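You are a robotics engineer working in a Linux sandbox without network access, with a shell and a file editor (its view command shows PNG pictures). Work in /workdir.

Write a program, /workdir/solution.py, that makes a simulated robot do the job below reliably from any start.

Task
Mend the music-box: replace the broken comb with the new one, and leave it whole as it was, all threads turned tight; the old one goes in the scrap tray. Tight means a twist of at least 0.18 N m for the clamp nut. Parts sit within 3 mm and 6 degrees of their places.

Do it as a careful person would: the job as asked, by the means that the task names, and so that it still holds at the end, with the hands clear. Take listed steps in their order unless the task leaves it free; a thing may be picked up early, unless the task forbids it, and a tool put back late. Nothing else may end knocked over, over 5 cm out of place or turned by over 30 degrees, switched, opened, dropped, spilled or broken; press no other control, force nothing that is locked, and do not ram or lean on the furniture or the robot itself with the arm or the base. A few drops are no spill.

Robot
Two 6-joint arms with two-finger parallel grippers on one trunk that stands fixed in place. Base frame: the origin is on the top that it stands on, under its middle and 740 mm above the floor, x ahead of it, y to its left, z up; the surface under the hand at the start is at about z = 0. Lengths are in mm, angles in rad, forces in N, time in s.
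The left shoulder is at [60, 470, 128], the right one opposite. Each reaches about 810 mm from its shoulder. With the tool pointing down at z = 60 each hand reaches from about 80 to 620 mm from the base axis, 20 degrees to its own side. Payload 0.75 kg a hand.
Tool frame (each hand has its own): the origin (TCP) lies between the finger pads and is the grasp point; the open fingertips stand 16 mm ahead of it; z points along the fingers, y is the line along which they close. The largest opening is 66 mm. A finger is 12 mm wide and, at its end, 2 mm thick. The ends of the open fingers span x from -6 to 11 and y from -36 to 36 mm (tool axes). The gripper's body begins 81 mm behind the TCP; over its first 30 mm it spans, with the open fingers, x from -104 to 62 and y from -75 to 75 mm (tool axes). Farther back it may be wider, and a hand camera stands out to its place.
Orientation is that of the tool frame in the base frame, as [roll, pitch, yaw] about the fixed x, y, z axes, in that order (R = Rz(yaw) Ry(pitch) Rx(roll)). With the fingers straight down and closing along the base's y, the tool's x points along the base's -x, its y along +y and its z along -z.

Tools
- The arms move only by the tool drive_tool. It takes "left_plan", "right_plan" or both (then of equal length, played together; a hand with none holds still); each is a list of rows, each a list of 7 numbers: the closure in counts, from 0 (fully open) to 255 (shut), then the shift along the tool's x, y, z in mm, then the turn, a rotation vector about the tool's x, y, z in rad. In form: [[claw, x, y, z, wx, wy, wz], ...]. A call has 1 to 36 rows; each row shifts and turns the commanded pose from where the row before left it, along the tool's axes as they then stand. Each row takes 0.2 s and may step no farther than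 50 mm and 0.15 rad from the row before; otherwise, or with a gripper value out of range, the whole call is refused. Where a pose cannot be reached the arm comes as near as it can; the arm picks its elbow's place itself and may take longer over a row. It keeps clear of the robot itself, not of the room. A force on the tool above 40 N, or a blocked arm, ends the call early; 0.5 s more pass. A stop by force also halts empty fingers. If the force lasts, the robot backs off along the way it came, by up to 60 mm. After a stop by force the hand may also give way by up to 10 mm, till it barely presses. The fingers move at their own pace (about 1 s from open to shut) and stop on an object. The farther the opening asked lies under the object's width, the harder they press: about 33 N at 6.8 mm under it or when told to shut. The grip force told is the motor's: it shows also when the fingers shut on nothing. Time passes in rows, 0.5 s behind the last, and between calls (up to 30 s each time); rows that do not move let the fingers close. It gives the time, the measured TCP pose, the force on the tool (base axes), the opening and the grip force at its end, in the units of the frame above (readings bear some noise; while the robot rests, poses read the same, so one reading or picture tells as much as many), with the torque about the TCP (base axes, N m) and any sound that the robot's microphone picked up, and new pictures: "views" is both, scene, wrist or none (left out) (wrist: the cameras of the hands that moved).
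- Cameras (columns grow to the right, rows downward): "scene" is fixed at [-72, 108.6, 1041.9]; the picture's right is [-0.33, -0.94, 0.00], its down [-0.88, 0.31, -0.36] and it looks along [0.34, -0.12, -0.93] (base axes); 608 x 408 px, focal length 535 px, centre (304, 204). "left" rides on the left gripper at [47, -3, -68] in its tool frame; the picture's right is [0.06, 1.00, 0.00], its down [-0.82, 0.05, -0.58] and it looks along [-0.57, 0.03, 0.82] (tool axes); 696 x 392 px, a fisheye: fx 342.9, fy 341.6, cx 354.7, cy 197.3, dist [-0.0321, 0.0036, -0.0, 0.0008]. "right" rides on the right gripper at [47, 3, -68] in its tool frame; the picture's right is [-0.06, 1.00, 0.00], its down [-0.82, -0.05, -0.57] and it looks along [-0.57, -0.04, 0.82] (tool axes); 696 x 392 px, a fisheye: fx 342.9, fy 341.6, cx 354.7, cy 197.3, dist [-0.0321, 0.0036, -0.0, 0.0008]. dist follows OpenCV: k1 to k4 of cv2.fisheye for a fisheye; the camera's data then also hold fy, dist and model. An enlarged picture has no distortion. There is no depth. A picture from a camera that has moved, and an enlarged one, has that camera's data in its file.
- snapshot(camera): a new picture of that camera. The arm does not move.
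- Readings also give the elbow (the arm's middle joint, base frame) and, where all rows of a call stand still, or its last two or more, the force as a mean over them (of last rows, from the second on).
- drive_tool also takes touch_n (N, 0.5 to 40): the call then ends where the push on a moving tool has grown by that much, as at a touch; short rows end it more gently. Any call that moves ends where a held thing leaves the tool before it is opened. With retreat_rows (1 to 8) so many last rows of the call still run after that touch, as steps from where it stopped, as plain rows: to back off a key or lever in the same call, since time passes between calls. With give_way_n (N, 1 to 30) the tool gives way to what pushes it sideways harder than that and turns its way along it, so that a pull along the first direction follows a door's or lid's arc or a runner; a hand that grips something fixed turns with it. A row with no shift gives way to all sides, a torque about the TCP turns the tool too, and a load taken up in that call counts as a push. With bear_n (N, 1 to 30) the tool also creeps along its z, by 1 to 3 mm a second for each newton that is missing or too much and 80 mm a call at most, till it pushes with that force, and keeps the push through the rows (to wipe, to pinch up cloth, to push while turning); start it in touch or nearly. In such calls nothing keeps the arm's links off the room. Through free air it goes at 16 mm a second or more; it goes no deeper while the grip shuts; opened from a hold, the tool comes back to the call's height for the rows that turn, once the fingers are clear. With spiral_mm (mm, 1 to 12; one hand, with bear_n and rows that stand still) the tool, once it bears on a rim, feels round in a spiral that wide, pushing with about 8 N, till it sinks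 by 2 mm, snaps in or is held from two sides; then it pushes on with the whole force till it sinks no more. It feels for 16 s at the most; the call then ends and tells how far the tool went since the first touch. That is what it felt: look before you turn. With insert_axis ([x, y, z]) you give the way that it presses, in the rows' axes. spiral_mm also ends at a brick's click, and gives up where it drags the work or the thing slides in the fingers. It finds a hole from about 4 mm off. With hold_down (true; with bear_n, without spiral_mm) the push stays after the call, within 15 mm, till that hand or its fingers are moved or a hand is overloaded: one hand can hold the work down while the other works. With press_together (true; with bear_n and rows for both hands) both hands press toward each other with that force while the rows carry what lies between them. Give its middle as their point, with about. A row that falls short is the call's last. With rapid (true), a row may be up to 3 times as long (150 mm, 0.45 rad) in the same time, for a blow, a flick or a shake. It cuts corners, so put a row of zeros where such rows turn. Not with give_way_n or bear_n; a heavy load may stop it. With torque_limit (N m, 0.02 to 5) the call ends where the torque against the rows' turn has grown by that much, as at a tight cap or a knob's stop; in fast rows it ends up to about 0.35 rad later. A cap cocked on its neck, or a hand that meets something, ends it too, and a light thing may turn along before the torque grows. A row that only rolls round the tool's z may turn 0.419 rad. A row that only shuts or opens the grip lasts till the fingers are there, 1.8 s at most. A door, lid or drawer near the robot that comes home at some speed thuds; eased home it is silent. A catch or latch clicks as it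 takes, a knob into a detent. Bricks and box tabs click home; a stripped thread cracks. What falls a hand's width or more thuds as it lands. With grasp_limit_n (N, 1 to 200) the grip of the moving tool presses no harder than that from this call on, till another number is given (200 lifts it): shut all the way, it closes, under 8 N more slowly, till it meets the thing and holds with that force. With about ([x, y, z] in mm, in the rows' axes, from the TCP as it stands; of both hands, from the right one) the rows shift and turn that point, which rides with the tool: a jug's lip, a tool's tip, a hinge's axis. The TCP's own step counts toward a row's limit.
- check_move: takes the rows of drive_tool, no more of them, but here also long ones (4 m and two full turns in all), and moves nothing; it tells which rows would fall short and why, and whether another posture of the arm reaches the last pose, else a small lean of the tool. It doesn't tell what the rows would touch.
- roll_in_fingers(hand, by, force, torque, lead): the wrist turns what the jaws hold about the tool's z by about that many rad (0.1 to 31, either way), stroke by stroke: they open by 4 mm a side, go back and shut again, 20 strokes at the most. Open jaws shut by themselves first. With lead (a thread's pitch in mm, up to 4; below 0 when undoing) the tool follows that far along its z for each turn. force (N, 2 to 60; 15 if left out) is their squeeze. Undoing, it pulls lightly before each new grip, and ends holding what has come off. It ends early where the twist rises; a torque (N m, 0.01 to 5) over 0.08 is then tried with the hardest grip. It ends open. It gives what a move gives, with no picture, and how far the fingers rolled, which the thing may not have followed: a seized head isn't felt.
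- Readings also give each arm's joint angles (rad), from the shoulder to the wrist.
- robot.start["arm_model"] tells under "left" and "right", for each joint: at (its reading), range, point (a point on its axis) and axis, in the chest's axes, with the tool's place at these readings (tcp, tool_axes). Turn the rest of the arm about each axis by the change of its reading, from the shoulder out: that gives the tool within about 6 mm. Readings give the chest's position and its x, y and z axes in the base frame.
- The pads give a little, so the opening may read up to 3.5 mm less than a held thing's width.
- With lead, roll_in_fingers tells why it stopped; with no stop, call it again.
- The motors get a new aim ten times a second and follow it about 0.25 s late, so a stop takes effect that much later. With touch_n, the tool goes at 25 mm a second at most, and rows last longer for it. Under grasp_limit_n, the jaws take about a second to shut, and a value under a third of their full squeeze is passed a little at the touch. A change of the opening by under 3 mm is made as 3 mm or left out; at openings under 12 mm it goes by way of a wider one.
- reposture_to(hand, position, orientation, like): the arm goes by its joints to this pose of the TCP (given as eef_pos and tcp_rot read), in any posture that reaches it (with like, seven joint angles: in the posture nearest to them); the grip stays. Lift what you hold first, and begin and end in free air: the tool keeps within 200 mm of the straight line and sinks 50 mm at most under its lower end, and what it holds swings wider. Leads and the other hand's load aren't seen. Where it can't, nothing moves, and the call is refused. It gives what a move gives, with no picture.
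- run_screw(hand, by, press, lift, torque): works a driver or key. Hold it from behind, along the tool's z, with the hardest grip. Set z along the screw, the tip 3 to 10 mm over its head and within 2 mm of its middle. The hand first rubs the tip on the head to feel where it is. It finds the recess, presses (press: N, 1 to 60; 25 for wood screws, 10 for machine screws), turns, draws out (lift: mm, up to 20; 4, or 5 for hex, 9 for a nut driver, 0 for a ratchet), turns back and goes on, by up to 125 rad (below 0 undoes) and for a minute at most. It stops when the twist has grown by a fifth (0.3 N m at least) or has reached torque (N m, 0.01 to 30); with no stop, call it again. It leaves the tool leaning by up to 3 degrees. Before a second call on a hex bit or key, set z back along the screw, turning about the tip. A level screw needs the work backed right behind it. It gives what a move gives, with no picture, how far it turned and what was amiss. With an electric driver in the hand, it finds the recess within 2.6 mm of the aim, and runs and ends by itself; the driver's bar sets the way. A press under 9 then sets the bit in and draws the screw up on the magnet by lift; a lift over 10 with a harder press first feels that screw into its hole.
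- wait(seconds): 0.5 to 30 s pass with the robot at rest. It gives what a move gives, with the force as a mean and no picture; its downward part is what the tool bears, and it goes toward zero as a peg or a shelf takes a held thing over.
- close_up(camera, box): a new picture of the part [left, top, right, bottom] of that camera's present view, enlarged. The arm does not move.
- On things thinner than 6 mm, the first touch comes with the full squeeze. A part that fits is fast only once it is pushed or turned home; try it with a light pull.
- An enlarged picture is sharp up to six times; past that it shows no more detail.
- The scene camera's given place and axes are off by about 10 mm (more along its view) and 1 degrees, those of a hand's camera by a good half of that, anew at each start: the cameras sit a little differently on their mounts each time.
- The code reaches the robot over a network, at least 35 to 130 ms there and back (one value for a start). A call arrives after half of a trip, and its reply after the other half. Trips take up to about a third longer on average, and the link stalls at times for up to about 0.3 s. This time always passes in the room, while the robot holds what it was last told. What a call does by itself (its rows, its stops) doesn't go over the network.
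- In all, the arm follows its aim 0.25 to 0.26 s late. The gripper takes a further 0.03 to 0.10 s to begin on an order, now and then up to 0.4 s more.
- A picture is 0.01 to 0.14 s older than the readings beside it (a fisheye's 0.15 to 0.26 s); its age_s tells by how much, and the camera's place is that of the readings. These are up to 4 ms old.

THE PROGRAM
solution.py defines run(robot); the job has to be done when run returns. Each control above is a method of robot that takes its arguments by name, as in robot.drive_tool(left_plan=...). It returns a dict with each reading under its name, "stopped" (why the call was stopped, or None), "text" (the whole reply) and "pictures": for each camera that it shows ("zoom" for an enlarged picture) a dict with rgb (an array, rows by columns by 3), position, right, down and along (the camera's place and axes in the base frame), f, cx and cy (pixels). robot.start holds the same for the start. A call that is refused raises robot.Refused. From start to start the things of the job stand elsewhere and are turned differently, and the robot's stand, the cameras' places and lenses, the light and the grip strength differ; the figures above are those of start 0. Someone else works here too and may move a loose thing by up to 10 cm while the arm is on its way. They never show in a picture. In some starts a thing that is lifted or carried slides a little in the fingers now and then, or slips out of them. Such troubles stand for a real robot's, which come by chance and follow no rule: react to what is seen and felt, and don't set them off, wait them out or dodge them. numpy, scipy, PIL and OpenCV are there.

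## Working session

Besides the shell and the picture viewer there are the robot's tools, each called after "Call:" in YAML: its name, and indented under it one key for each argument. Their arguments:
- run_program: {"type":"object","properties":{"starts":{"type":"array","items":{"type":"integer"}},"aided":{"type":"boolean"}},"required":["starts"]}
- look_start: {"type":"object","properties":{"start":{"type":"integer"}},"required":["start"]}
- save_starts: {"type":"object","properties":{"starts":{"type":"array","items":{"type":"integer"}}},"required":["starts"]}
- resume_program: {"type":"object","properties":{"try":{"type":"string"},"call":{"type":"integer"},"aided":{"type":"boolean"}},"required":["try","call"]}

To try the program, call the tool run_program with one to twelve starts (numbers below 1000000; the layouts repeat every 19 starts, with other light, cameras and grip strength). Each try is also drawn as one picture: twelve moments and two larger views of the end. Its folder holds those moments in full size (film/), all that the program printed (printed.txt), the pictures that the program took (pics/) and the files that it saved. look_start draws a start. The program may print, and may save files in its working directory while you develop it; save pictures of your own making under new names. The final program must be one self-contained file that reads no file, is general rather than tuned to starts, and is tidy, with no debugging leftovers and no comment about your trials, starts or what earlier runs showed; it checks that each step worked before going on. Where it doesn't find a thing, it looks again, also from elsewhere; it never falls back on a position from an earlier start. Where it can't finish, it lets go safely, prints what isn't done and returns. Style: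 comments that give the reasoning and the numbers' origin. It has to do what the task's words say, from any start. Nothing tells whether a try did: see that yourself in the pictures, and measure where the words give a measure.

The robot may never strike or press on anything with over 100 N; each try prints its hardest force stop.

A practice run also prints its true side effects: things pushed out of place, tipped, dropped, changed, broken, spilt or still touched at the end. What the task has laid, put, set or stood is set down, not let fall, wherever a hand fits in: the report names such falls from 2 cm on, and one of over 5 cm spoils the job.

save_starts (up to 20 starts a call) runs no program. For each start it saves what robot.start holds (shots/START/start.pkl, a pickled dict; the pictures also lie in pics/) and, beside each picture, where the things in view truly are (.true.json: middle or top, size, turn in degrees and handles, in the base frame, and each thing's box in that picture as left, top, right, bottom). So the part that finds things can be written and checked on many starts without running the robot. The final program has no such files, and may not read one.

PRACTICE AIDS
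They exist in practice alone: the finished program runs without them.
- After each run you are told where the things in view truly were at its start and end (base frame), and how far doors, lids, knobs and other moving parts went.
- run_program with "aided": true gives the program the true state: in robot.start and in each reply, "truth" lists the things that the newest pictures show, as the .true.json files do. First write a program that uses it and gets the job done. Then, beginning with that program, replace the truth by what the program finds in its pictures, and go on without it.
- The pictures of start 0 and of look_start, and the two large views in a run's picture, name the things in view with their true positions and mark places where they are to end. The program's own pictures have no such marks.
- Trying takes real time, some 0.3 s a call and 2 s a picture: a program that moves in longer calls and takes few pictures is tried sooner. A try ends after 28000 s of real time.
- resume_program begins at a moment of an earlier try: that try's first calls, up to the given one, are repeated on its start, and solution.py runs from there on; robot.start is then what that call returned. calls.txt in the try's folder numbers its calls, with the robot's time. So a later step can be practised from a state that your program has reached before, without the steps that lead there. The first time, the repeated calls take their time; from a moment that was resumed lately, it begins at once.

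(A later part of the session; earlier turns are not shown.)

```bash
cd /workdir && cat src/70_job.py; cat dev/x9.py
```

```text
# ---------------------------------------------------------------- the job

# The thread's pitch, and how far a nut travels on it.
PITCH, THREAD = 1.0, 6.0
# A stroke of the wrist runs from this roll to its opposite.
STROKE = 2.3
# The 0.18 N m asked for and a third more, as the reckoned torque is rough. The pads slip at about 0.35 N m, and
# they then walk off the nut, so they must not be asked for that much.
TIGHT = 0.24
ATTEMPTS = 6


class Job(Handling):

    def get_ready(self):
        """Finds everything before anything is taken apart."""
        for hand in self.hands:
            self.rest(hand)
        for hand in self.hands:
            if not hand.calibrated:
                hand.calibrate()
        for thing in (self.box, self.tray, self.new):
            if not thing.known:
                self.locate(thing)

    def way_to_nut(self, nut):
        ways = self.ways(nut, [nut.place, self.box.place @ nut.rest])
        if not ways:
            raise Trouble(f"the {nut.name} is out of the hands' reach")
        return ways[0]

    def regrip(self, hand, nut, roll):
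        """Takes a new grip on a nut at that roll of the wrist."""
        hand.open_to(nut.width + 12)
        hand.roll(roll - hand.roll_for(hand.read))
        off = (nut.place @ nut.grips[0] - hand.tool)[:3, 3]
        self.note(hand, 'regrip', nut, off)
        # The jaws centre themselves on the nut, so only a larger drift is made up.
        if np.abs(off).max() > 2.5:
            hand.creep(shift(*0.7 * off) @ hand.tool, step=2)
        hand.open_to(0)
        if abs(hand.gap - nut.width) > 2.5:
            raise Trouble(f'the jaws shut to {hand.gap:.1f} mm on the {nut.name}')

    def stroke(self, hand, nut, roll, **options):
        """Turns a nut till the wrist is at that roll. Tells how far it went and whether the torque stopped it."""
        start = hand.roll_for(hand.read)
        stopped = hand.roll(roll - start, rise=PITCH * (roll - start) / math.tau, **options)
        turned = hand.roll_for(hand.read) - start
        nut.local = shift(z=PITCH * turned / math.tau) @ nut.local
        self.note(hand, 'stroke', nut, np.r_[turned, nut.raised, hand.gap])
        if hand.gap < nut.width - 4 or stopped and 'torque' not in stopped:
            raise Trouble(f'the fingers have come off the {nut.name}')
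        return abs(turned), bool(stopped)

    def comes_off(self, hand):
        """Pulls at a nut, with too little force to move the box."""
        start = hand.read[2, 3]
        for pulls in range(1, 7):
            hand.nudge(z=3, step=1.5)
            self.note(hand, 'pull', self.box, np.r_[hand.read[2, 3] - start])
            if hand.read[2, 3] - start > 3:
                return True
            if hand.reading('force')[2] < -17:
                break
        hand.nudge(z=-3 * pulls + 3, step=3)
        return False

    def unscrew(self, hand, nut):
        """Turns a nut off its stud, and ends holding it."""
        for _ in range(15):
            self.regrip(hand, nut, -STROKE)
            if nut.raised > THREAD - 1:
                # A nut that is pressed down sticks at the end of its thread.
                hand.nudge(z=3)
            self.stroke(hand, nut, STROKE, **({'torque_limit': TIGHT} if nut.raised > THREAD - 1 else {}))
            if nut.raised > THREAD + 0.3 and self.comes_off(hand):
                nut.give(hand, inverse(nut.grips[0]))
                nut.as_gripped = nut.local
                self.lift(hand, 10)
                return
        raise Trouble(f'the {nut.name} does not come off')

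    def take_off(self, nut):
        if nut.holder is not self.box or nut.local[2, 3] < BED[5] - 5:
            return
        hand, grip = self.way_to_nut(nut)
        if nut.on_studs:
            self.reach_for(hand, nut, grip)
            self.unscrew(hand, nut)
        else:
            self.take(hand, nut, grip)

        def over_rest(height):
            return shift(z=height) @ self.box.place @ nut.rest @ inverse(nut.local)
        self.travel(hand, over_rest(50))
        self.line_up(hand, self.box, lambda: over_rest(12), lambda off: np.abs(off / [3, 3, 5, 0.03, 0.03, 0.3]).max())
        self.set_down(hand, self.box.place @ nut.rest, self.box)
        self.find(hand, nut)

    def take_off_bar(self):
        if self.bar.holder is self.box:
            self.lay_aside(self.bar, [self.box.place @ BAR_SEAT])

    def scrap(self):
        comb = self.old
        if comb.holder is not self.tray or tilt_of(comb.local) > 0.1:
            spots = [flat(0, 0, turned, TRAY_FLOOR) @ shift(0, 5) for turned in (0, math.pi)]
            hand, grip, place = self.bring(comb, [self.tray.place @ spot for spot in spots])
            # The fingers need room at the end where they hold it.
            spot = inverse(self.tray.place) @ place @ shift(-7 * np.sign(grip[0, 3]))

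            def over_tray(height):
                return shift(z=height) @ self.tray.place @ spot @ inverse(comb.local)
            self.travel(hand, over_tray(65) @ shift(45))
            self.line_up(hand, self.tray, lambda: over_tray(35), lambda off: np.abs(off / [4, 4, 8, 0.04, 0.04, 0.05]).max())
            self.set_down(hand, self.tray.place @ spot, self.tray)
            self.find(hand, comb)

    def hole_miss(self, part):
        """How far the worse of a held part's holes is from its stud."""
        holes = np.array([[end * STUD_X, STUD_Y, part.seat[2, 3]] for end in (-1, 1)])
        if isinstance(part, Nut):
            holes = part.seat[None, :3, 3]
        now = apply(inverse(self.box.place) @ part.place @ inverse(part.seat), holes)
        self.note(part.holder, 'holes', part, (now - holes).ravel())
        return np.linalg.norm((now - holes)[:, :2], axis=1).max()

    def thread_on(self, hand, part, height, slack):
        """Lowers the held part over the studs, till it is within slack of that height.

        The holes leave half a millimetre, and the pictures can be off by one more. What sight leaves over is found by feel.
        """
        def hover():
            return self.box.place @ shift(z=STUD_TOP + 4 - part.seat[2, 3]) @ part.seat @ inverse(part.local)

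        def is_down():
            self.find(hand, self.box)
            return self.hole_miss(part) < 2.5 and part.place[2, 3] < height + slack

        for _ in range(3):
            self.line_up(hand, self.box, hover, lambda off: max(self.hole_miss(part) / 0.7, abs(off[2]) / 2.5))
            for _ in range(2):
                self.lower(hand, height - 4)
                if not height + slack < self.foot(hand) < STUD_TOP - 4:
                    break
            if is_down():
                return
            hand.feel_down()
            if is_down():
                return
            self.lift(hand, STUD_TOP + 8 - self.foot(hand))
        raise Trouble(f'the {part.name} does not go onto the studs')

    def mount(self, part):
        if not part.seated:
            hand, grip, seat = self.bring(part, [self.box.place @ part.seat])
            self.travel(hand, shift(z=96 - seat[2, 3]) @ seat @ inverse(part.local) @ shift(120 - abs(grip[0, 3])))
            self.thread_on(hand, part, part.seat[2, 3], 3.5)
            part.give(self.box, part.seat)
            self.let_go(hand, part)
            self.find(hand, part)
        if not part.seated:
            raise Trouble(f'the {part.name} is not right down on its seat')

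    def screw_down(self, hand, nut):
        """Turns a nut in till the torque stops the hand."""
        for _ in range(12):
            self.regrip(hand, nut, STROKE)
            # A stop comes a quarter of a second late, so the last turn is made slowly.
            if self.stroke(hand, nut, -STROKE, step=0.15 if nut.raised < 1.6 else 0.35, torque_limit=TIGHT)[1]:
                return
        raise Trouble(f'the {nut.name} does not get tight')

    def screw_on(self, nut):
        if nut.on_studs:
            hand, grip = self.way_to_nut(nut)
        else:
            hand, grip, seat = self.bring(nut, [self.box.place @ nut.seat])
            self.travel(hand, shift(z=28) @ seat @ inverse(nut.local))
            self.thread_on(hand, nut, nut.seat[2, 3] + THREAD, 1.2)
            nut.give(self.box, shift(z=THREAD) @ nut.seat)
            # The first stroke starts from where the wrist is, so that the thread has caught before the jaws open.
            self.stroke(hand, nut, -STROKE, step=0.3, torque_limit=TIGHT)
            self.screw_down(hand, nut)
            self.let_go(hand, nut)
        # It is tight if it is seen on its seat, and a new, well centred grip meets the torque at once.
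        for _ in range(4):
            self.travel(hand, shift(z=25) @ nut.place @ grip)
            self.reach_for(hand, nut, grip)
            seated = nut.seated
            hand.open_to(0)
            turned, stopped = self.stroke(hand, nut, hand.roll_for(hand.read) - 0.7, step=0.06, torque_limit=TIGHT)
            if not stopped:
                self.screw_down(hand, nut)
            self.let_go(hand, nut)
            if stopped and seated:
                return
        raise Trouble(f'the {nut.name} does not go down to the bar')

    def steps(self):
        return [('find the box, the tray and the new comb', self.get_ready),
                *[(f'take off the {nut.name}', functools.partial(self.take_off, nut)) for nut in self.nuts],
                ('take off the clamp bar', self.take_off_bar),
                ('put the broken comb in the scrap tray', self.scrap),
                ('fit the new comb', functools.partial(self.mount, self.new)),
                ('put back the clamp bar', functools.partial(self.mount, self.bar)),
                *[(f'tighten the {nut.name}', functools.partial(self.screw_on, nut)) for nut in self.nuts[::-1]]]

    def persist(self, step):
        """Each step starts from what is known of the things, so after a mishap it can be tried anew. Tells whether it got done."""
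        for attempt in range(ATTEMPTS):
            try:
                if attempt:
                    self.recover()
                step()
                return True
            except (Trouble, self.left.robot.Refused) as trouble:
                print(f'Trouble: {trouble}.')
        return False

    def withdraw(self):
        """Leaves the hands empty and clear of the work."""
        for _ in range(3):
            try:
                self.free_hands()
                for hand in self.hands:
                    self.rest(hand)
                return
            except (Trouble, self.left.robot.Refused) as trouble:
                print(f'Trouble: {trouble}.')


def run(robot):
    job = Job(robot)
    to_do = job.steps()
    while to_do and job.persist(to_do[0][1]):
        to_do.pop(0)
    job.withdraw()
    print('Not done: ' + '; '.join(name for name, _ in to_do) + '.' if to_do else 'The music-box is mended.')
import traceback,builtins
def run(robot):
    w,X=begin(robot,Job);steps=w.steps()
    def p(*a):
        builtins.print(f'[{k}@{w.left.robot.n}]',*a);log('!!!!',*a)
    globals()['print']=p
    try:
        for k,(name,step) in enumerate(steps):
            if k<X.get('k',0): continue
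            checkpoint(str(k),w,k=k);log('=====',k,name)
            if not w.persist(step): print('GAVE UP');break
            tr(w.left,'comb','bar','nut','box')
        else: print('DONE')
        w.withdraw()
    except Exception as e:
        print('CRASH',repr(e));log(traceback.format_exc())
    finally: dump()
```

```bash
cd /workdir && cat src/20_vision.py
```

```text
# ---------------------------------------------------------------- pictures and edge fitting

# What changes from the inside of an edge to its outside. Kinds can be combined with |.
LIGHTER, LESS_YELLOW, WARMER, LESS_RED, DARKER, YELLOWER, COOLER, REDDER = (1 << k for k in range(8))
ANY = 255


class Edges:
    """Points on a thing's edges, in its own frame, each with a direction out of the thing across that edge."""

    def __init__(self, points=(), along=(), out=(), kind=(), weight=()):
        self.points, self.along, self.out = (np.reshape(a, (-1, 3)).astype(float) for a in (points, along, out))
        self.kind = np.array(kind, int)
        self.weight = np.array(weight, float)

    def columns(self):
        return self.points, self.along, self.out, self.kind, self.weight

    def __len__(self):
        return len(self.kind)

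    def __add__(self, other):
        return Edges(*(np.concatenate(pair) for pair in zip(self.columns(), other.columns())))

    def __getitem__(self, chosen):
        return Edges(*(column[chosen] for column in self.columns()))

    def moved(self, m, trust=1.0):
        return Edges(apply(m, self.points), self.along @ m[:3, :3].T, self.out @ m[:3, :3].T, self.kind, trust * self.weight)


def line(a, b, out, kind, pitch=4.0, weight=1.0):
    a, b = np.array(a, float), np.array(b, float)
    n = max(1, int(round(np.linalg.norm(b - a) / pitch)))
    part = (np.arange(n)[:, None] + 0.5) / n
    return Edges(a + (b - a) * part, [unit(b - a)] * n, [out] * n, [kind] * n, [weight] * n)


def ring(x, y, z, radius, kind, n=24, weight=1.0):
    angle = np.arange(n) * 2 * math.pi / n
    out = np.column_stack([np.cos(angle), np.sin(angle), np.zeros(n)])
    return Edges([x, y, z] + radius * out, np.cross([0, 0, 1], out), out, [kind] * n, [weight] * n)


def upright(x, y, z0, z1, radius, eye, kind, pitch=2.0, weight=1.0):
    """The two sides of an upright rod."""
    side = unit([y - eye[1], eye[0] - x, 0])
    return sum((line([x, y, z0] + radius * out, [x, y, z1] + radius * out, out, kind, pitch, weight) for out in (side, -side)), Edges())


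def outline(block, eye, kind, pitch=4.0, weight=1.0, rounding=0.0, top=False):
    """The outline of a block (x0, x1, y0, y1, z0, z1) seen from above, or with top the rim of its top face.

    A side that faces the eye ends in its lower edge, any other in its upper one.
    """
    edges = Edges()
    margin = rounding + 1.0
    for axis in (0, 1):
        other = 1 - axis
        for sign, place in ((-1, block[2 * axis]), (1, block[2 * axis + 1])):
            lower = (eye[axis] - place) * sign > 0 and not top
            a, out = np.zeros(3), np.zeros(3)
            out[axis] = sign
            a[axis] = place - sign * rounding
            a[2] = block[4] + rounding if lower else block[5] - rounding
            sight = a - eye
            sight[other] = 0
            across = unit(out - unit(sight) * (out @ unit(sight)))
            a += rounding * across
            b = a.copy()
            a[other], b[other] = block[2 * other] + margin, block[2 * other + 1] - margin
            edges += line(a, b, across, kind, pitch, weight)
    return edges


def behind(points, eye, blocks):
    """Which points a block hides from the eye (slab test along each line of sight)."""
    hidden = np.zeros(len(points), bool)
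    sight = eye - points
    sight = np.where(np.abs(sight) < 1e-9, 1e-9, sight)
    for block in blocks:
        a, b = (np.array(block[0::2]) - points) / sight, (np.array(block[1::2]) - points) / sight
        enter, leave = np.minimum(a, b).max(1), np.maximum(a, b).min(1)
        hidden |= (enter < leave) & (leave > 0.01) & (enter < 1)
    return hidden


def clarity(step, kind):
    """From 0 to 1: how clearly these steps in a picture's layers are those of edges of these kinds."""
    best = np.zeros(step.shape[:-1], np.float32)
    for k in range(8):
        wanted = kind & (1 << k) > 0
        if np.any(wanted):
            best = np.maximum(best, step[..., k % 4] * np.float32(wanted if k < 4 else -1 * wanted))
    return np.minimum(best, 1)


class View:
    """One picture, with the camera's pose as far as it is known."""

    def __init__(self, picture, camera=None):
        self.picture = picture
        if camera is None:
            axes = np.column_stack([picture['right'], picture['down'], picture['along']])
            camera = pose(Rotation.from_matrix(axes).as_matrix(), picture['position'])
        self.camera = camera
        self.rgb = cv2.GaussianBlur(picture['rgb'].astype(np.float32), (0, 0), 0.7)
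        r, g, b = cv2.split(self.rgb)
        total = r + g + b + 30
        # One layer for each kind of edge, scaled so that a step of 1 is a clear one.
        self.layers = cv2.merge([np.log(total) / 0.2, (b - g) / total / 0.08, (r - b) / total / 0.08, (g - r) / total / 0.08])
        self.clear = np.zeros(total.shape, np.uint8)
        self.clear[3:-3, 3:-3] = 1
        if picture.get('model') == 'fisheye':
            # The lens leaves the picture's corners black.
            rows, columns = np.indices(total.shape)
            self.clear[np.hypot(columns - picture['cx'], rows - picture['cy']) > 335] = 0

    def pixels(self, points):
        """Where points in the camera's frame fall in the picture."""
        c = self.picture
        if c.get('model') == 'fisheye':
            radius = np.hypot(points[..., 0], points[..., 1]) + 1e-9
            angle = np.minimum(np.arctan2(radius, points[..., 2]), 1.5)
            scale = angle * np.polyval([*c['dist'][::-1], 1], angle ** 2) / radius
        else:
            scale = 1 / np.maximum(points[..., 2], 1e-3)
        return np.stack([c['cx'] + c['f'] * scale * points[..., 0],
                         c['cy'] + c.get('fy', c['f']) * scale * points[..., 1]], -1)

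    def sights(self, pixels):
        """The lines of sight through pixels, in the camera's frame."""
        c = self.picture
        xy = (np.asarray(pixels, float) - [c['cx'], c['cy']]) / [c['f'], c.get('fy', c['f'])]
        if c.get('model') != 'fisheye':
            return unit(np.concatenate([xy, np.ones_like(xy[..., :1])], -1))
        bent = np.linalg.norm(xy, axis=-1, keepdims=True)
        angle = bent
        for _ in range(8):
            angle = bent / np.polyval([*c['dist'][::-1], 1], angle ** 2)
        return np.concatenate([unit(xy) * np.sin(angle), np.cos(angle)], -1)

    def seen(self, place, points):
        return self.pixels(apply(inverse(self.camera) @ place, points))

    def eye(self, place):
        return (inverse(place) @ self.camera)[:3, 3]

    @staticmethod
    def sample(image, pixels, nearest=False):
        grid = pixels.reshape(len(pixels), -1, 2).astype(np.float32)
        values = cv2.remap(image, grid, None, cv2.INTER_NEAREST if nearest else cv2.INTER_LINEAR)
        return values.reshape(pixels.shape[:-1] + image.shape[2:])

    def shows(self, pixels):
        return self.sample(self.clear, pixels, nearest=True) > 0

    def cover(self, polygon, margin):
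        """Marks a part of the picture as hidden."""
        corners = [np.round(np.clip(polygon, -3000, 3000)).astype(np.int32)]
        cv2.fillPoly(self.clear, corners, 0)
        cv2.polylines(self.clear, corners, True, 0, 2 * margin + 1)

    def copy(self):
        view = copy.copy(self)
        view.clear = self.clear.copy()
        return view

    def without(self, place, blocks):
        """The same view with a thing's blocks marked as hidden."""
        view = self.copy()
        for block in blocks:
            # The fisheye bends straight edges, so a long block is covered piece by piece.
            cuts = np.linspace(block[0], block[1], 5)
            for piece in zip(cuts, cuts[1:]):
                corners = self.seen(place, list(itertools.product(piece, block[2:4], block[4:])))
                view.cover(cv2.convexHull(corners.astype(np.float32))[:, 0], 4)
        return view

    def visible(self, place, model):
        edges = model(self.eye(place))
        return edges[self.shows(self.seen(place, edges.points))] if len(edges) else edges

    def trace(self, place, edges):
        """The edge points' pixels and the outward normals there."""
        at = self.seen(place, edges.points)
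        along = unit(self.seen(place, edges.points + 0.1 * edges.along) - at)
        normal = np.stack([-along[:, 1], along[:, 0]], -1)
        outward = self.seen(place, edges.points + 0.1 * edges.out) - at
        return at, normal * np.sign((normal * outward).sum(-1, keepdims=True))

    def contrast(self, at, normal, kind, span):
        step = self.sample(self.layers, at + span * normal) - self.sample(self.layers, at - span * normal)
        return clarity(step, np.reshape(kind, (-1,) + (1,) * (at.ndim - 2)))

    def find_edges(self, at, normal, kind, reach):
        """How far along its normal each point's edge lies (px), and whether one was found."""
        offsets = np.arange(-reach - 1, reach + 1.01, 0.5)
        grid = at[:, None] + offsets[None, :, None] * normal[:, None]
        normals = normal[:, None]
        slope = np.linalg.norm(self.sample(self.rgb, grid + 0.75 * normals) - self.sample(self.rgb, grid - 0.75 * normals), axis=-1)
        peak = np.zeros_like(slope, bool)
        peak[:, 2:-2] = (slope[:, 2:-2] >= slope[:, 1:-3]) & (slope[:, 2:-2] > slope[:, 3:-1])
        # A slope of 7 grey levels stands out of the grain; among clear edges the nearer one is preferred.
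        worth = self.contrast(grid, normals, kind, 2.0) * peak * (slope > 7) * self.shows(grid)
        best = (worth * slope ** 0.5 * np.exp(-0.5 * (offsets / reach) ** 2)).argmax(1).clip(2, len(offsets) - 3)
        rows = np.arange(len(at))
        before, here, after = (slope[rows, best + k] for k in (-1, 0, 1))
        fine = np.clip(0.25 * (before - after) / np.minimum(before - 2 * here + after, -1e-6), -0.3, 0.3)
        return offsets[best] + fine, worth[rows, best] > 0.35


class Fit:
    """A thing's pose as fitted to pictures; share is the part of its visible edge points that were found."""

    def __init__(self, place, share=0.0, count=0, spread=(math.inf,) * 6):
        self.place, self.share, self.count, self.spread = place, share, count, np.array(spread)

    @property
    def score(self):
        """The share, marked down where little of the thing is in view."""
        return self.share * self.count / (self.count + 12)


def fit(sightings, guess, doubt, reaches=(6, 4, 3, 2, 1.5), start=None, pivot=(0, 0, 0)):
    """Fits a thing's edges to pictures by reweighted least squares, looking ever less far (px) for them.

    sightings are pairs of a view and a model; model(eye) gives the edges seen from that point. doubt is how far
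    the guess may be off: shifts along the thing's own axes, and turns about them at the pivot.
    """
    doubt = np.array(doubt, float)
    nudges = np.diag([0.01] * 3 + [1e-4] * 3)
    place = guess if start is None else start
    there = shift(*pivot)
    back = inverse(there)
    for reach in reaches:
        rows = []
        for view, model in sightings:
            edges = view.visible(place, model)
            if len(edges):
                at, normal = view.trace(place, edges)
                slopes = [((view.seen(place @ there @ twist(n) @ back, edges.points) - at) * normal).sum(1) / n.sum() for n in nudges]
                rows.append(np.column_stack([*view.find_edges(at, normal, edges.kind, reach), edges.weight, *slopes]))
        if sum(map(len, rows)) < 8:
            return Fit(place)
        rows = np.concatenate(rows)
        offset, found, worth, slopes = rows[:, 0], rows[:, 1], rows[:, 2], rows[:, 3:]
        away = as_twist(inverse(guess @ there) @ place @ there)
        miss = offset
        for _ in range(5):
            # An edge point is good to about 0.7 px; one that lies far off the others belongs to something else.
            weight = worth * found / (1 + (miss / (0.35 * reach)) ** 2) ** 2 / 0.7 ** 2
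            normal_matrix = slopes.T @ (weight[:, None] * slopes) + np.diag(doubt ** -2)
            step = np.linalg.solve(normal_matrix, slopes.T @ (weight * offset) - away / doubt ** 2)
            miss = offset - slopes @ step
        place = place @ there @ twist(step) @ back
    good = found * (np.abs(miss) < 1.0)
    return Fit(place, worth @ good / worth.sum(), int(good.sum()), np.sqrt(np.diag(np.linalg.inv(normal_matrix))))


def search(view, model, guess, shifts, span, most=3):
    """The likeliest places of a thing, best first, among these shifts of the guess along its own axes."""
    edges = model(view.eye(guess))
    normal = view.trace(guess, edges)[1]
    at = view.seen(guess, edges.points[:, None] + shifts[None])
    weight = view.shows(at) * edges.weight[:, None]
    score = (view.contrast(at, normal[:, None], edges.kind, span) * weight).sum(0) / (weight.sum(0) + 20)
    best = []
    for _ in range(most):
        k = score.argmax()
        best.append((score[k], guess @ shift(*shifts[k])))
        score[np.linalg.norm(shifts - shifts[k], axis=1) < 4] = -1
    return best


def lattice(reach, step):
    """All shifts within these reaches along x, y and z, at these steps."""
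    axes = [np.arange(-(r // s), r // s + 1) * s for r, s in zip(reach, step)]
    return np.stack(np.meshgrid(*axes), -1).reshape(-1, 3)


def scan(view, model, centre, reach, headings, step, most=4):
    """The likeliest level places of a thing within reach of a point, at these headings, best first.

    The picture is redrawn as seen from above, once for each height at which the thing has edges. Moving the thing
    is then the same as sliding these maps.
    """
    eye = view.camera[:3, 3]
    turns = [flat(*centre[:2], heading, centre[2]) for heading in headings]
    outlines = [model(apply(inverse(place), eye)).moved(pose(place[:3, :3])) for place in turns]
    outlines = [edges[::len(edges) // 200 + 1] for edges in outlines]
    inner = np.ceil(np.broadcast_to(reach, 2) / step).astype(int)
    rim = int(max(np.abs(edges.points[:, :2]).max() for edges in outlines) / step) + 1
    xs, ys = np.meshgrid(*(centre[k] + step * np.arange(-inner[k] - rim, inner[k] + rim + 1) for k in (0, 1)), indexing='ij')

    @functools.cache
    def redrawn(height):
        pixels = view.seen(np.eye(4), np.stack([xs, ys, np.full_like(xs, centre[2] + height)], -1))
        return view.sample(view.layers, pixels), cv2.erode(view.shows(pixels).astype(np.float32), np.ones((3, 3)))

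    @functools.cache
    def edge_map(height, way, kind):
        layers, shown = redrawn(height)
        return clarity(np.roll(layers, (-way[0], -way[1]), (0, 1)) - np.roll(layers, way, (0, 1)), kind) * shown

    found = []
    for place, edges in zip(turns, outlines):
        total, weights = np.zeros((2, *(2 * inner + 1)), np.float32)
        cells = np.round(edges.points[:, :2] / step).astype(int) + rim
        ways = np.round(1.6 * unit(edges.out[:, :2])).astype(int)
        for (i, j), z, way, kind, weight in zip(cells, np.round(edges.points[:, 2] / 4) * 4, ways, edges.kind, edges.weight):
            window = np.s_[i:i + total.shape[0], j:j + total.shape[1]]
            total += weight * edge_map(z, tuple(way), kind)[window]
            weights += weight * redrawn(z)[1][window]
        # A thing that is mostly out of sight counts for less.
        score = total / (0.8 * weights + 0.2 * edges.weight.sum())
        peaks = np.argwhere(score == cv2.dilate(score, np.ones((7, 7))))
        for cell in peaks[np.argsort(-score[tuple(peaks.T)])[:most]]:
            found.append((score[tuple(cell)], shift(*(cell - inner) * step) @ place))
    best = []
    for score, place in sorted(found, key=lambda f: -f[0]):
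        if len(best) < most and all(np.linalg.norm(as_twist(inverse(other) @ place) / np.repeat([4 * step, 0.2], 3)) > 1 for _, other in best):
            best.append((score, place))
    return best
```

```bash
cd /workdir && cat src/30_models.py; cat dev/xlib.py; cat dev/lg.sh dev/cp.sh; cat dev/dv.py
```

```text
# ---------------------------------------------------------------- shapes
# Sizes were measured in enlarged pictures. Each thing's frame has its origin under its middle and x along its length.
# On the box, y points from the studs to the cylinder. A block is (x0, x1, y0, y1, z0, z1).

WOOD = (-149.3, 149.3, -79.3, 79.3, 0.4, 21.2)
PLATE = (-134.3, 134.3, -67.0, 67.0, 22.0, 26.2)
BED = (-61.8, 61.8, -48.9, -22.3, 26.2, 42.0)
WORKS = [(-116, 73, 17, 64, 27, 70), (-126, 120, 31, 53, 27, 62), (88, 126, 32, 52, 62, 82)]
STUDS = (-45.0, 45.0, -39.0, -33.0, 42.0, 68.0)
SCREW_X, SCREW_Y, SCREW_TOP = 125.8, 58.1, 29.0
STUD_X, STUD_Y, STUD_TOP, STUD_RADIUS, STUD_TIP = 42.0, -36.0, 68.0, 3.0, 2.0
HOLE_RADIUS, COMB_HOLE_Y = 3.55, -21.0
TRAY, TRAY_FLOOR = (-90.0, 90.0, -65.0, 65.0, 0.0, 25.0), 4.0
BAR = (-60.0, 60.0, -11.0, 11.0, 0.0, 7.8)
NUT_RADIUS, NUT_HEIGHT, NUT_HOLE = 13.1, 14.0, 3.16
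NUT = (-11.0, 11.0, -11.0, 11.0, 0.0, NUT_HEIGHT)
COMB_BACK = (-59.9, 59.9, -33.75, -8.0, 0.0, 10.0)
COMB_TEETH = (-58.15, 58.15, -12.0, 34.75, 7.0, 9.45)

# Where the parts belong on the box.
COMB_SEAT = shift(0, -15, 42)
BAR_SEAT = shift(0, STUD_Y, 52)
NUT_SEATS = {end: shift(end * STUD_X, STUD_Y, 60) for end in (-1, 1)}
# The nuts wait on the bare plate beside the bed, out of the fingers' way.
NUT_RESTS = {end: shift(end * 96, STUD_Y, PLATE[5]) for end in (-1, 1)}

# A finger's outline as its camera sees it, from the front of its root round the tip to the back of its root.
# Tool frame, y counted from the finger's inner face.
FINGER = np.array([[15.3, 18.1, -20], [8.4, 1.45, 16], [8.4, -0.1, 16], [-1.5, -0.1, 16], [-14.2, 3.4, -18]])
TIP = 16.0


def finger_corners(gap, sign):
    return (FINGER + [0, gap / 2, 0]) * [1, sign, 1]


def finger_edges(gap):
    edges = Edges()
    for sign in (-1, 1):
        a, b, c, d, e = finger_corners(gap, sign)
        edges += line(a, b, [1, sign, 0], LIGHTER, 3) + line(b, c, [1, 0, 1], LIGHTER)
        edges += line(c, d, [0, -sign, 0], LIGHTER, 1.7) + line(d, e, [0, -sign, 0], LIGHTER, 2)
    return edges


def shrunk(block, by):
    return np.array(block) + np.tile([by, -by], 3)


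class Thing:
    """A rigid thing. It stands on the table, or its holder (the box, the tray, a hand) carries it.

    edges(eye) gives its edges as seen from a point in its own frame. Its blocks hide edges behind them; its bulk is
    what a hand has to keep clear of.
    """

    blocks = ()

    def __init__(self, name):
        self.name, self.bulk = name, self.blocks
        self.holder, self.local, self.seen_by, self.lost_by = None, None, None, None

    @property
    def known(self):
        return self.local is not None and not self.lost_by and (not isinstance(self.holder, Thing) or self.holder.known)

    @property
    def place(self):
        return self.local if self.holder is None else self.holder.place @ self.local

    @place.setter
    def place(self, place):
        self.local = place if self.holder is None else inverse(self.holder.place) @ place

    def give(self, holder, local=None):
        """Passes it to another holder, where it is or at that holder's given spot."""
        place = self.place if local is None else None
        self.holder, self.local = holder, local
        if local is None:
            self.place = place


class Box(Thing):
    blocks = [BED, *WORKS]

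    def __init__(self):
        super().__init__('music-box')
        self.bulk = [*self.blocks, (*WOOD[:5], SCREW_TOP), STUDS]

    def edges(self, eye):
        edges = outline(WOOD, eye, LIGHTER, 6, rounding=3.7) + outline(PLATE, eye, LESS_YELLOW, 6) + outline(BED, eye, WARMER, weight=0.6)
        for end in (-1, 1):
            edges += ring(end * SCREW_X, -SCREW_Y, SCREW_TOP, 1.6, LIGHTER, 8) + ring(end * SCREW_X, SCREW_Y, SCREW_TOP, 1.6, LIGHTER, 8)
            edges += upright(end * STUD_X, STUD_Y, BED[5] + 1, STUD_TOP - 1.5, STUD_RADIUS, eye, ANY)
            edges += ring(end * STUD_X, STUD_Y, STUD_TOP, STUD_TIP, ANY, 8)
        return edges


class Tray(Thing):
    def __init__(self):
        super().__init__('scrap tray')
        self.bulk = [TRAY]

    def edges(self, eye):
        return outline(TRAY, eye, LESS_RED, 6, rounding=1.0)


class Part(Thing):
    """A thing that gets picked up.

    grips are poses of the TCP in its frame, width is what the jaws read on it, and play is how far it may settle in
    them: along and about its own axes, at the fingertips.
    """

    def __init__(self, name, seat, grips, width, play):
        super().__init__(name)
        self.seat, self.grips, self.width, self.play = seat, grips, width, np.array(play)
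        self.as_gripped = None

    @property
    def held(self):
        return self.holder is not None and not isinstance(self.holder, Thing)

    @property
    def raised(self):
        """How far over its seat it is, while the box holds it."""
        return self.local[2, 3] - self.seat[2, 3]

    @property
    def on_studs(self):
        return isinstance(self.holder, Box) and np.linalg.norm((self.local - self.seat)[:2, 3]) < 3 and self.local[2, 3] < STUD_TOP + 3

    @property
    def seated(self):
        return self.on_studs and self.raised < 2 and tilt_of(self.local) < 0.06

    def holes(self, y, z):
        """With the studs in them they make no clear edges."""
        return Edges() if self.on_studs else sum((ring(end * STUD_X, y, z, HOLE_RADIUS, ANY if self.held else LIGHTER, 14) for end in (-1, 1)), Edges())


def end_grip(end, x, y, z, lean=0.0):
    """The fingers across a long part near one end, with the camera outward, so that it looks along the part."""
    return downward([end * x, y, z], 0 if end > 0 else math.pi) @ twist([0, 0, 0, 0, lean, 0])


class Comb(Part):
    """At 68 mm a comb is too wide for the jaws. But its back stands out 2 mm beyond the teeth at each end, and there it
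    can be pinched, with one finger's slanting flank right up against the teeth's plate."""

    blocks = [COMB_BACK, COMB_TEETH]

    def __init__(self, name, kind):
        grips = [end_grip(end, 62.7, COMB_HOLE_Y, TIP + 1.0, 0.04) for end in (-1, 1)]
        super().__init__(name, COMB_SEAT, grips, 24.5, [1.5, 1.5, 0.7, 0.06, 0.06, 0.05])
        self.kind = kind

    def edges(self, eye):
        """The rim of its top. Its sides mirror what lies around them, so they make no edges."""
        (_, length, rear, step, _, top), (_, span, _, front, _, teeth) = self.blocks
        kind = self.kind | (REDDER if isinstance(self.holder, Tray) else 0)
        edges = line([1 - length, rear, top], [length - 1, rear, top], [0, -1, 0], kind, 3)
        edges += line([1 - span, front, teeth], [span - 1, front, teeth], [0, 1, 0], kind, 5)
        for end in (-1, 1):
            edges += line([end * length, rear + 1, top], [end * length, step - 1, top], [end, 0, 0], kind, 2)
            edges += line([end * span, step + 1, teeth], [end * span, front - 1, teeth], [end, 0, 0], kind, 4)
        return edges + self.holes(COMB_HOLE_Y, top)


class Bar(Part):
    blocks = [BAR]

    def __init__(self):
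        grips = [end_grip(end, 26, 0, TIP + 2.0) for end in (-1, 1)]
        super().__init__('clamp bar', BAR_SEAT, grips, 21.4, [1.0, 1.5, 1.0, 0.04, 0.02, 0.03])

    def edges(self, eye):
        return outline(BAR, eye, LESS_YELLOW | REDDER | DARKER, 3, top=True) + self.holes(0, BAR[5])


class Nut(Part):
    """It is taken with the camera behind the box, from where the box shows best."""

    blocks = [NUT]

    def __init__(self, end):
        grips = [downward([0, 0, TIP + 4.5], -math.pi / 2)]
        super().__init__('left nut' if end < 0 else 'right nut', NUT_SEATS[end], grips, 23.9, [2.0, 1.5, 2.5, 0.015, 0.015, 0.01])
        self.rest = NUT_RESTS[end]

    def edges(self, eye):
        """Its knurled rim is a rougher edge than its hole."""
        rim = ring(0, 0, NUT_HEIGHT, NUT_RADIUS, ANY if self.held else WARMER, 40, 0.7)
        return rim + ring(0, 0, NUT_HEIGHT, NUT_HOLE, LIGHTER | COOLER, 18)


def model_of(thing, things):
    """A thing's edges with those of the parts on it, less what it and its neighbours hide."""
    root = thing.holder if isinstance(thing.holder, Thing) else thing
    family = [(other, np.eye(4) if other is thing else other.local if other.holder is thing else inverse(thing.place) @ other.place)
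              for other in things if other is thing or other.known and root in (other, other.holder)]

    def model(eye):
        edges = thing.edges(eye)
        for part, place in family:
            if part.holder is thing:
                # Parts have play on their studs, so they count for less.
                edges += part.edges(apply(inverse(place), eye)).moved(place, 0.4)
        hidden = np.zeros(len(edges), bool)
        for part, place in family:
            back = inverse(place)
            hidden |= behind(apply(back, edges.points), apply(back, eye), [shrunk(block, 0.8) for block in part.blocks])
        return edges[~hidden]
    return model

import pickle,sys
np.set_printoptions(precision=2,suppress=True,linewidth=220)
def things(r):
    d={}
    for t in r.get('truth',[]): d.setdefault(t['name'],[]).append(t)
    return d
def true_place(T,name,k=0):
    t=T[name][k];return flat(t['centre'][0],t['centre'][1],math.radians(t['yaw']),t['foot_top_z'][0])
def six(m): return np.r_[m[:3,3],turn_vector(m)*57.3]
def diff(a,b): return np.r_[a[:3,3]-b[:3,3],turn_vector(a[:3,:3]@b[:3,:3].T)*57.3]
LOG=open('log.txt','w')
def log(*a): LOG.write(' '.join(map(str,a))+'\n');LOG.flush()
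def say(h,tag,p=log):
    p(f"{tag} t={h.readings['time']} tool={h.tool[:3,3]} F={h.reading('force')} T={h.reading('wrist_torque')} gap={h.gap} gf={h.reading('grasp_force')} stop={h.readings['stopped']}")
META=[]
def dump(): pickle.dump(META,open('meta.pkl','wb'))
def state(w):
    who=lambda x: None if x is None else x.side if isinstance(x,Hand) else 'box' if isinstance(x,Box) else 'tray'
    return [(who(t.holder),t.local,who(t.seen_by),getattr(t,'as_gripped',None)) for t in w.things]
def restore(w,st):
    W={None:None,'tray':w.tray,'box':w.box,'left':w.left,'right':w.right}
    for t,(h,l,s,g) in zip(w.things,st): t.holder=W[h];t.local=l;t.seen_by=W[s];t.as_gripped=g
class Counted:
    def __init__(s,robot,n=0): s.r=robot;s.n=n;s.start=robot.start;s.Refused=robot.Refused
    def __getattr__(s,k):
        f=getattr(s.r,k)
        def g(**a):
            s.n+=1;r=f(**a)
            extra=[l for l in r['text'].split('\n') if l and not l.startswith(('stops so far','left_','right_','time','chest','left joints','right joints','Picture','picture'))]
            if k not in('snapshot','close_up') and extra: log('   [%d %s]'%(s.n,k),' | '.join(extra).replace('the commanded pose','CP').replace('the force on the tool changed by as much as was asked','TOUCH')[:170])
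            return r
        return g
def checkpoint(name,w,**extra):
    r=w.left.robot
    d=dict(n=r.n,st={k:v for k,v in w.left.readings.items() if k!='pictures'},hands=[{k:v for k,v in vars(h).items() if k not in('robot','readings')} for h in w.hands],things=state(w),extra=extra)
    pickle.dump(d,open(f'cp_{name}.pkl','wb'));log('CHECKPOINT',name,r.n)
def begin(robot,cls):
    if 'CP' in globals():
        import base64;d=pickle.loads(base64.b64decode(CP));robot=Counted(robot,d['n']);st=d['st'];st.update(robot.start);robot.start=st
        w=cls(robot);restore(w,d['things'])
        for h,v in zip(w.hands,d['hands']):vars(h).update(v)
        return w,d['extra']
    return cls(Counted(robot)),{}
def tr(h,*names,p=log):
    p('   truth',[(t['name'],t['centre'],t['yaw'],t['tilt']) for t in h.readings.get('truth',[]) if any(n in t['name'] for n in names) and 'centre' in t])
_hlook=Hand.look
def _l(h):
    v=_hlook(h);META.append(dict(n=h.robot.n,side=h.side,pic=v.picture,camera=v.camera,clear=np.packbits(h.without_fingers(v).clear),tool=h.tool,read=h.read,mount=h.mount,gap=h.gap,truth=h.readings.get('truth'),fits=[]));return v
Hand.look=_l

def _note(w,h,tag,t,f):
    if not isinstance(f,Fit):
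        log(f'  {tag} {t.name}',f if tag!='nestle' and tag!='down' else f*[1,1,1,57,57,57],'F',h.reading('force'),'T',h.reading('wrist_torque'),'z',round(h.tool[2,3],1));return
    META[-1]['things']=state(w);META[-1]['fits'].append((w.things.index(t),f.place,f.score))
    head=f'  #{len(META)-1} t={h.readings["time"]:.0f} {tag} {h.side[0]} {t.name} {f.score:.2f} n={f.count}'
    if tag=='held':
        g=min(t.grips,key=lambda g:np.linalg.norm(six(g@t.local)))
        log(head,six(inverse(g)@inverse(f.place)@h.tool).round(1),'gap',h.gap)
    elif tag=='fallen': log(head,six(f.place).round(1));tr(h,t.name.split()[-1])
    elif tag=='part': log(head,six(inverse(w.box.place@t.seat)@f.place).round(1))
    else: log(head,'d',diff(inverse(f.place)@h.tool,inverse(t.place)@h.tool).round(1),'tcp',(inverse(f.place)@h.tool)[:3,3].round(1),'sp',(f.spread[:3]).round(2))
World.note=_note
#!/bin/sh
# lg.sh RUN FROM TO : compact log of steps FROM..TO
awk "/===== $2/{p=1} /===== $(($3+1))/{p=0} p" /workdir/runs/$1/log.txt | sed 's/music-box/box/; s/clamp //; s/   */ /g; s/\[ /[/g; s/ sp \[.*//; s/stops so far: [0-9]*, the hardest at [0-9]* N//; s/-0\. /0 /g; s/\. / /g' | grep -vE '^ truth|^CHECK|^ \[[0-9]+ [a-z_]+\] *$' | cut -c1-160
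#!/bin/sh
# cp.sh runs/NNN/cp_x.pkl : append the checkpoint to solution.py
python - "$1" <<'P'
import sys,base64,pickle
b=open(sys.argv[1],'rb').read();open('/workdir/solution.py','a').write('\nCP=%r\n'%base64.b64encode(b));print('resume at call',pickle.loads(b)['n'])
P
import sys,glob,pickle,json
sys.path.insert(0,'/workdir/dev')
for _f in sorted(glob.glob('/workdir/src/*.py')): exec(compile(open(_f).read(),_f,'exec'))
from mont import mont
np.set_printoptions(precision=2,suppress=True,linewidth=200)
def load(f):
    c=json.load(open(f[:-4]+'.json'));c['rgb']=cv2.imread(f)[...,::-1].copy();return c
def metas():
    for f in sorted(glob.glob('runs/009_start*/meta.pkl')):
        yield int(f.split('start')[1].split('/')[0]),pickle.load(open(f,'rb'))
def draw(view,items,scale=2,crop=None,text='',gamma=1.0):
    im=view.picture['rgb'][...,::-1].copy()
    if gamma!=1: im=(255*(im/255.)**gamma).astype(np.uint8)
    im[view.clear==0]=im[view.clear==0]*.8+np.array([40,0,0])
    im=cv2.resize(im,None,fx=scale,fy=scale,interpolation=cv2.INTER_CUBIC)
    for model,place in items:
        e=model(view.eye(place))
        if not len(e): continue
        at,n=view.trace(place,e);off,fd=view.find_edges(at,n,e.kind,1.5);sh=view.shows(at)
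        for u,o,f,s in zip(at,off,fd,sh):
            if s: cv2.circle(im,tuple(int(round(v*16)) for v in (u+.5)*scale-.5),int(16*max(1,scale*.6)),(0,255,0) if f and abs(o)<1 else (255,0,255),-1,cv2.LINE_AA,4)
    if crop: im=im[int(crop[1]*scale):int(crop[3]*scale),int(crop[0]*scale):int(crop[2]*scale)].copy()
    cv2.putText(im,text,(4,16),0,.5,(255,0,0),2)
    return im
def true_place(T,name,k=0):
    t=T[name][k];return flat(t['centre'][0],t['centre'][1],math.radians(t['yaw']),t['foot_top_z'][0])
def meta(run):
    out=[]
    for x in pickle.load(open(f'runs/{run}/meta.pkl','rb')):
        v=View(x['pic'],x['camera']);v.clear=np.unpackbits(x['clear'])[:v.clear.size].reshape(v.clear.shape);x['view']=v;out.append(x)
    return out
def six(m): return np.r_[m[:3,3],turn_vector(m)*57.3]
def mkthings(comb='old',bar=True,nuts=(-1,1),parked=()):
    box=Thing('box',box_edges,[BED,*WORKS]);box.local=np.eye(4);T=[box]
    if comb:
        c=Thing('comb',functools.partial(comb_edges,LESS_RED|DARKER if comb=='old' else WARMER|DARKER),[COMB_BACK,COMB_TEETH]);c.give(box,COMB_SEAT);T.append(c)
    if bar:
        c=Thing('bar',bar_edges,[BAR]);c.give(box,BAR_SEAT);T.append(c)
    for e in nuts:
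        c=Thing('nut',nut_edges,[NUT]);c.give(box,NUT_SEATS[e]);T.append(c)
    return T

def getp(k):
    return globals()[k] if isinstance(k,str) else globals()[k[0]][k[1]]
def setp(k,v):
    if isinstance(k,str): globals()[k]=v;return
    b=list(globals()[k[0]]);b[k[1]]=v
    if len(k)>2: b[k[2]]=-v
    globals()[k[0]]=tuple(b)
def bundle(items,free,reaches=(3,2,1.5,1.5),doubt=(20,20,20,.06,.06,.06)):
    """items: [views,model,place]; dims are module constants"""
    nud=np.diag([.01]*3+[1e-4]*3);nf=len(free)
    for reach in reaches:
        H=np.eye(nf)*.05;g=np.zeros(nf);keep=[];tot=good=0;ss=[]
        for vs,m,p in items:
            R=[]
            for v in vs:
                eye=v.eye(p);e0=m(eye);sel=v.shows(v.seen(p,e0.points));e=e0[sel]
                if len(e)<5: continue
                at,n=v.trace(p,e);off,fd=v.find_edges(at,n,e.kind,reach)
                Jp=np.stack([((v.seen(p@twist(k),e.points)-at)*n).sum(1)/k.sum() for k in nud],1);Jd=[]
                for k in free:
                    o=getp(k);setp(k,o+1e-5);e1=m(eye);setp(k,o)
                    Jd.append(((v.seen(p,e1.points[sel])-at)*n).sum(1)/1e-5 if len(e1)==len(e0) else np.zeros(len(e)))
                R.append((Jp,np.array(Jd).T,off,fd,fd*e.weight/(1+(off/(.35*reach))**2)**2))
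            Jp,Jd,off,fd,w=(np.concatenate(c) for c in zip(*R))
            A=Jp.T@(w[:,None]*Jp)+np.diag(np.array(doubt)**-2.)*.5;B=Jp.T@(w[:,None]*Jd);b=Jp.T@(w*off)
            H+=Jd.T@(w[:,None]*Jd)-B.T@np.linalg.solve(A,B);g+=Jd.T@(w*off)-B.T@np.linalg.solve(A,b)
            keep.append((A,B,b));tot+=len(off);good+=(fd&(abs(off)<1)).sum();ss+=list(abs(off[fd]))
        d=np.linalg.solve(H,g)
        for k,x in zip(free,d):setp(k,getp(k)+x)
        for it,k in zip(items,keep): it[2]=it[2]@twist(np.linalg.solve(k[0],k[2]-k[1]@d))
        print(reach,round(good/tot,3),round(np.median(ss),3),{str(k):round(float(getp(k)),2) for k in free})
class _R:
    def __init__(s): s.start=pickle.load(open('/workdir/shots/0/start.pkl','rb'))
def world(x):
    w=World(_R())
    for t,(h,l,*_) in zip(w.things,x['things']): t.holder={None:None,'tray':w.tray,'box':w.box,'left':w.left,'right':w.right}[h];t.local=l
    class H: place=x['tool']
    for t in w.things:
        if t.holder is getattr(w,x['side']): t.holder=H
    return w
def show(run,idx,scale=1.,crop=None,gamma=1.):
    M=meta(run);out=[]
    for i in idx:
        if i>=len(M): continue
        x=M[i];items=[];v=x['view']
        if 'things' in x:
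            w=world(x);items=[(w.model(w.things[k]),p) for k,p,_ in x['fits']]
        out.append(draw(v,items,scale,crop,text=f"{run} #{i} "+' '.join(f'{s:.2f}' for *_,s in x['fits']),gamma=gamma))
    return out
```

```bash
cd /workdir && ls runs | tail -14 && sh dev/lg.sh 027_start0 7 7 | head -70
```

```text
025_start8
026_start8
027_start0
027_start1
027_start13
027_start15
027_start17
027_start2
027_start3
027_start4
027_start5
027_start6
028_start1
028_start13
===== 7 tighten the right nut
 #70 t=557 see r box 0.85 n=436 d [-0.3 0.3 -0.3 -0.3 -0.2 -0.9] tcp [94.1 -34.3 203.8]
 #70 t=557 part r right nut 0.73 n=52 [53.9 1.6 -33.8 0 0 -0.3]
 #71 t=560 see r box 0.81 n=383 d [-0.8 -1.6 0.6 -0.8 0 1 ] tcp [94.8 -34.7 100.6]
 #71 t=560 part r right nut 0.80 n=56 [53.8 1.7 -33.8 0 0 -0.3]
 #72 t=564 see r box 0.76 n=212 d [-0.5 -2.4 1.4 0.6 0.7 0.3] tcp [96.1 -36.1 63.2]
 #72 t=564 part r right nut 0.75 n=53 [53.5 1.8 -33.8 0 0 -0.3]
 #73 t=568 see r box 0.78 n=218 d [0.1 0.2 -0.4 0 -0.1 0.1] tcp [95.3 -34.4 61.9]
 #73 t=568 part r right nut 0.69 n=49 [53.5 1.8 -33.8 0 0 -0.3]
 down right nut [0.61 -0.5 -1.02 -0.33 -0.25 -0.24] F [0.2 1.6 4.8] T [-0.3 0.13 0.01] z 47.7
 #74 t=572 held r right nut 0.72 n=51 [0.1 0.1 0.9 0 -0.1 0 ] gap 23.9
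 #75 t=576 held r right nut 0.74 n=52 [0.2 0.1 0.8 0.2 -0.1 0 ] gap 23.9
 #76 t=583 held r right nut 0.69 n=49 [0.1 0 1 0 -0.1 0 ] gap 23.9
 #76 t=583 see r box 0.83 n=341 d [0.9 4.1 -1.1 -0.1 -0.2 -0.7] tcp [41.2 -35.7 115.6]
 holes right nut [-0.95 0.6 36.07] F [-2.7 -9.8 -2.6] T [0.35 -0.02 0.01] z 115.6
 #77 t=588 held r right nut 0.59 n=42 [0 0.1 1.1 0.1 0.2 0 ] gap 23.9
 #77 t=588 see r box 0.82 n=316 d [-0.3 -0.4 0.1 -0.1 0.1 0.1] tcp [39.2 -33.8 95.5]
 holes right nut [-2.79 2.4 16.12] F [0 1.2 4.3] T [-0.17 -0.04 0.01] z 95.5
 #78 t=592 held r right nut 0.54 n=39 [-0.1 0 1.2 0.1 0.1 0 ] gap 23.9
 #78 t=592 see r box 0.80 n=300 d [-0.3 0.1 -0.2 -0.2 0 0.1] tcp [42.1 -36 90.7]
 holes right nut [0.2 -0.34 11.32] F [-0.6 -1.9 2.8] T [-0.2 0.16 0.01] z 90.7
 [377 drive_tool] stopped in row 9 (right hand): TOUCH; CP now lies on the row's line, as far along as the tool got
 #79 t=596 held r right nut 0.63 n=45 [1.3 0 0.4 0 0.2 0 ] gap 23.7
 #79 t=596 see r box 0.75 n=274 d [-0.2 0 0.2 -0.3 -0.1 0 ] tcp [42 -36 85.6]
 holes right nut [0.05 1.05 5.49] F [0.4 -1.5 -2.5] T [0.39 -0.12 0.01] z 85.6
 stroke right nut [-1.44 5.77 23.7 ] F [-0.7 -0.2 -4.3] T [-0.08 0.25 0 ] z 85.7
 regrip right nut [0.48 0.67 0.66] F [0.9 0.8 0.6] T [-0.07 -0.02 0.03] z 85.6
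 stroke right nut [-4.58 5.04 23.9 ] F [0.7 -1.3 0.4] T [0.22 -0.05 0.07] z 85.3
 regrip right nut [0.48 1.07 0.93] F [1.2 2.9 1.6] T [-0.33 0.01 0.05] z 84.6
 stroke right nut [-4.59 4.31 24.2 ] F [1.7 5 5.9] T [-0.02 -0.04 0.1 ] z 84.3
 regrip right nut [-0.22 0.37 1 ] F [1.8 6.5 2.9] T [-0.31 0.23 0 ] z 83.8
 stroke right nut [-4.58 3.58 23.9 ] F [1.4 3.7 4 ] T [-0.31 -0.02 0.08] z 83.1
 regrip right nut [0.48 0.47 1.37] F [-1.3 -3.7 0.2] T [0.1 0 -0.03] z 82.7
 stroke right nut [-4.58 2.85 23.7 ] F [0.5 -1.3 3 ] T [-0.01 -0.18 0.08] z 82.1
 regrip right nut [-0.12 0.07 1.44] F [1.8 3.7 2.4] T [-0.22 0.17 -0.01] z 81.9
 stroke right nut [-4.58 2.13 23.9 ] F [1.2 4 5 ] T [-0.21 -0.04 0.09] z 81.1
 regrip right nut [-0.42 -0.33 1.82] F [-0.3 0.9 3 ] T [-0.14 0.11 -0.04] z 80.8
 stroke right nut [-4.58 1.4 24.2 ] F [1.1 3.5 4.2] T [-0.5 0.07 0.07] z 80.1
 regrip right nut [0.08 0.07 2.19] F [0.6 2 2.7] T [-0.21 0.07 -0.03] z 79.7
 stroke right nut [-4.59 0.67 23.9 ] F [1.4 -0.3 0.7] T [-0.26 0.25 -0.01] z 78.9
 regrip right nut [-0.22 0.57 2.76] F [-0.6 -0.8 0.1] T [0.08 0.07 -0.06] z 78.4
 stroke right nut [-4.58 -0.06 23.4 ] F [1.2 4.6 -3 ] T [-0.01 -0.12 0.07] z 79.7
 regrip right nut [1.08 -0.63 -1.17] F [1.1 6.3 -0.4] T [-0.33 0 0.07] z 81.6
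 [417 drive_tool] stopped in row 8 (right hand): the torque grew by the amount asked; CP is now the measured one
 stroke right nut [-1.01 -0.22 24.2 ] F [-0.8 -2 -0.1] T [0.23 -0.15 -0.28] z 81.2
 #80 t=693 see r box 0.78 n=341 d [0.2 0.1 -0.3 0.7 0.1 -0.2] tcp [40.7 -33.5 112.4]
 #80 t=693 part r right nut 0.54 n=39 [0.1 0 0.4 0 0 0 ]
 #81 t=697 see r box 0.78 n=340 d [0 -0.2 0.3 -0.1 -0.1 0.1] tcp [42 -35.9 101.9]
 #81 t=697 part r right nut 0.50 n=36 [0.2 0 0.6 0 0 0 ]
 #82 t=701 see r box 0.75 n=324 d [0.2 -0.4 -0.1 0 0.1 0 ] tcp [41.8 -35.7 95.9]
 #82 t=701 part r right nut 0.50 n=36 [0.2 0 0.2 0 0 0 ]
 down right nut [-0.13 0.49 -0.42 -0.18 -0.3 -0.05] F [0.4 1.2 4.9] T [-0.37 0.04 0.03] z 80.9
 [433 drive_tool] stopped in row 6 (right hand): the torque grew by the amount asked; CP is now the measured one
 stroke right nut [-0.23 -0.04 23.7 ] F [-1.4 -1.8 -1 ] T [0.18 -0.18 -0.21] z 80.0
```

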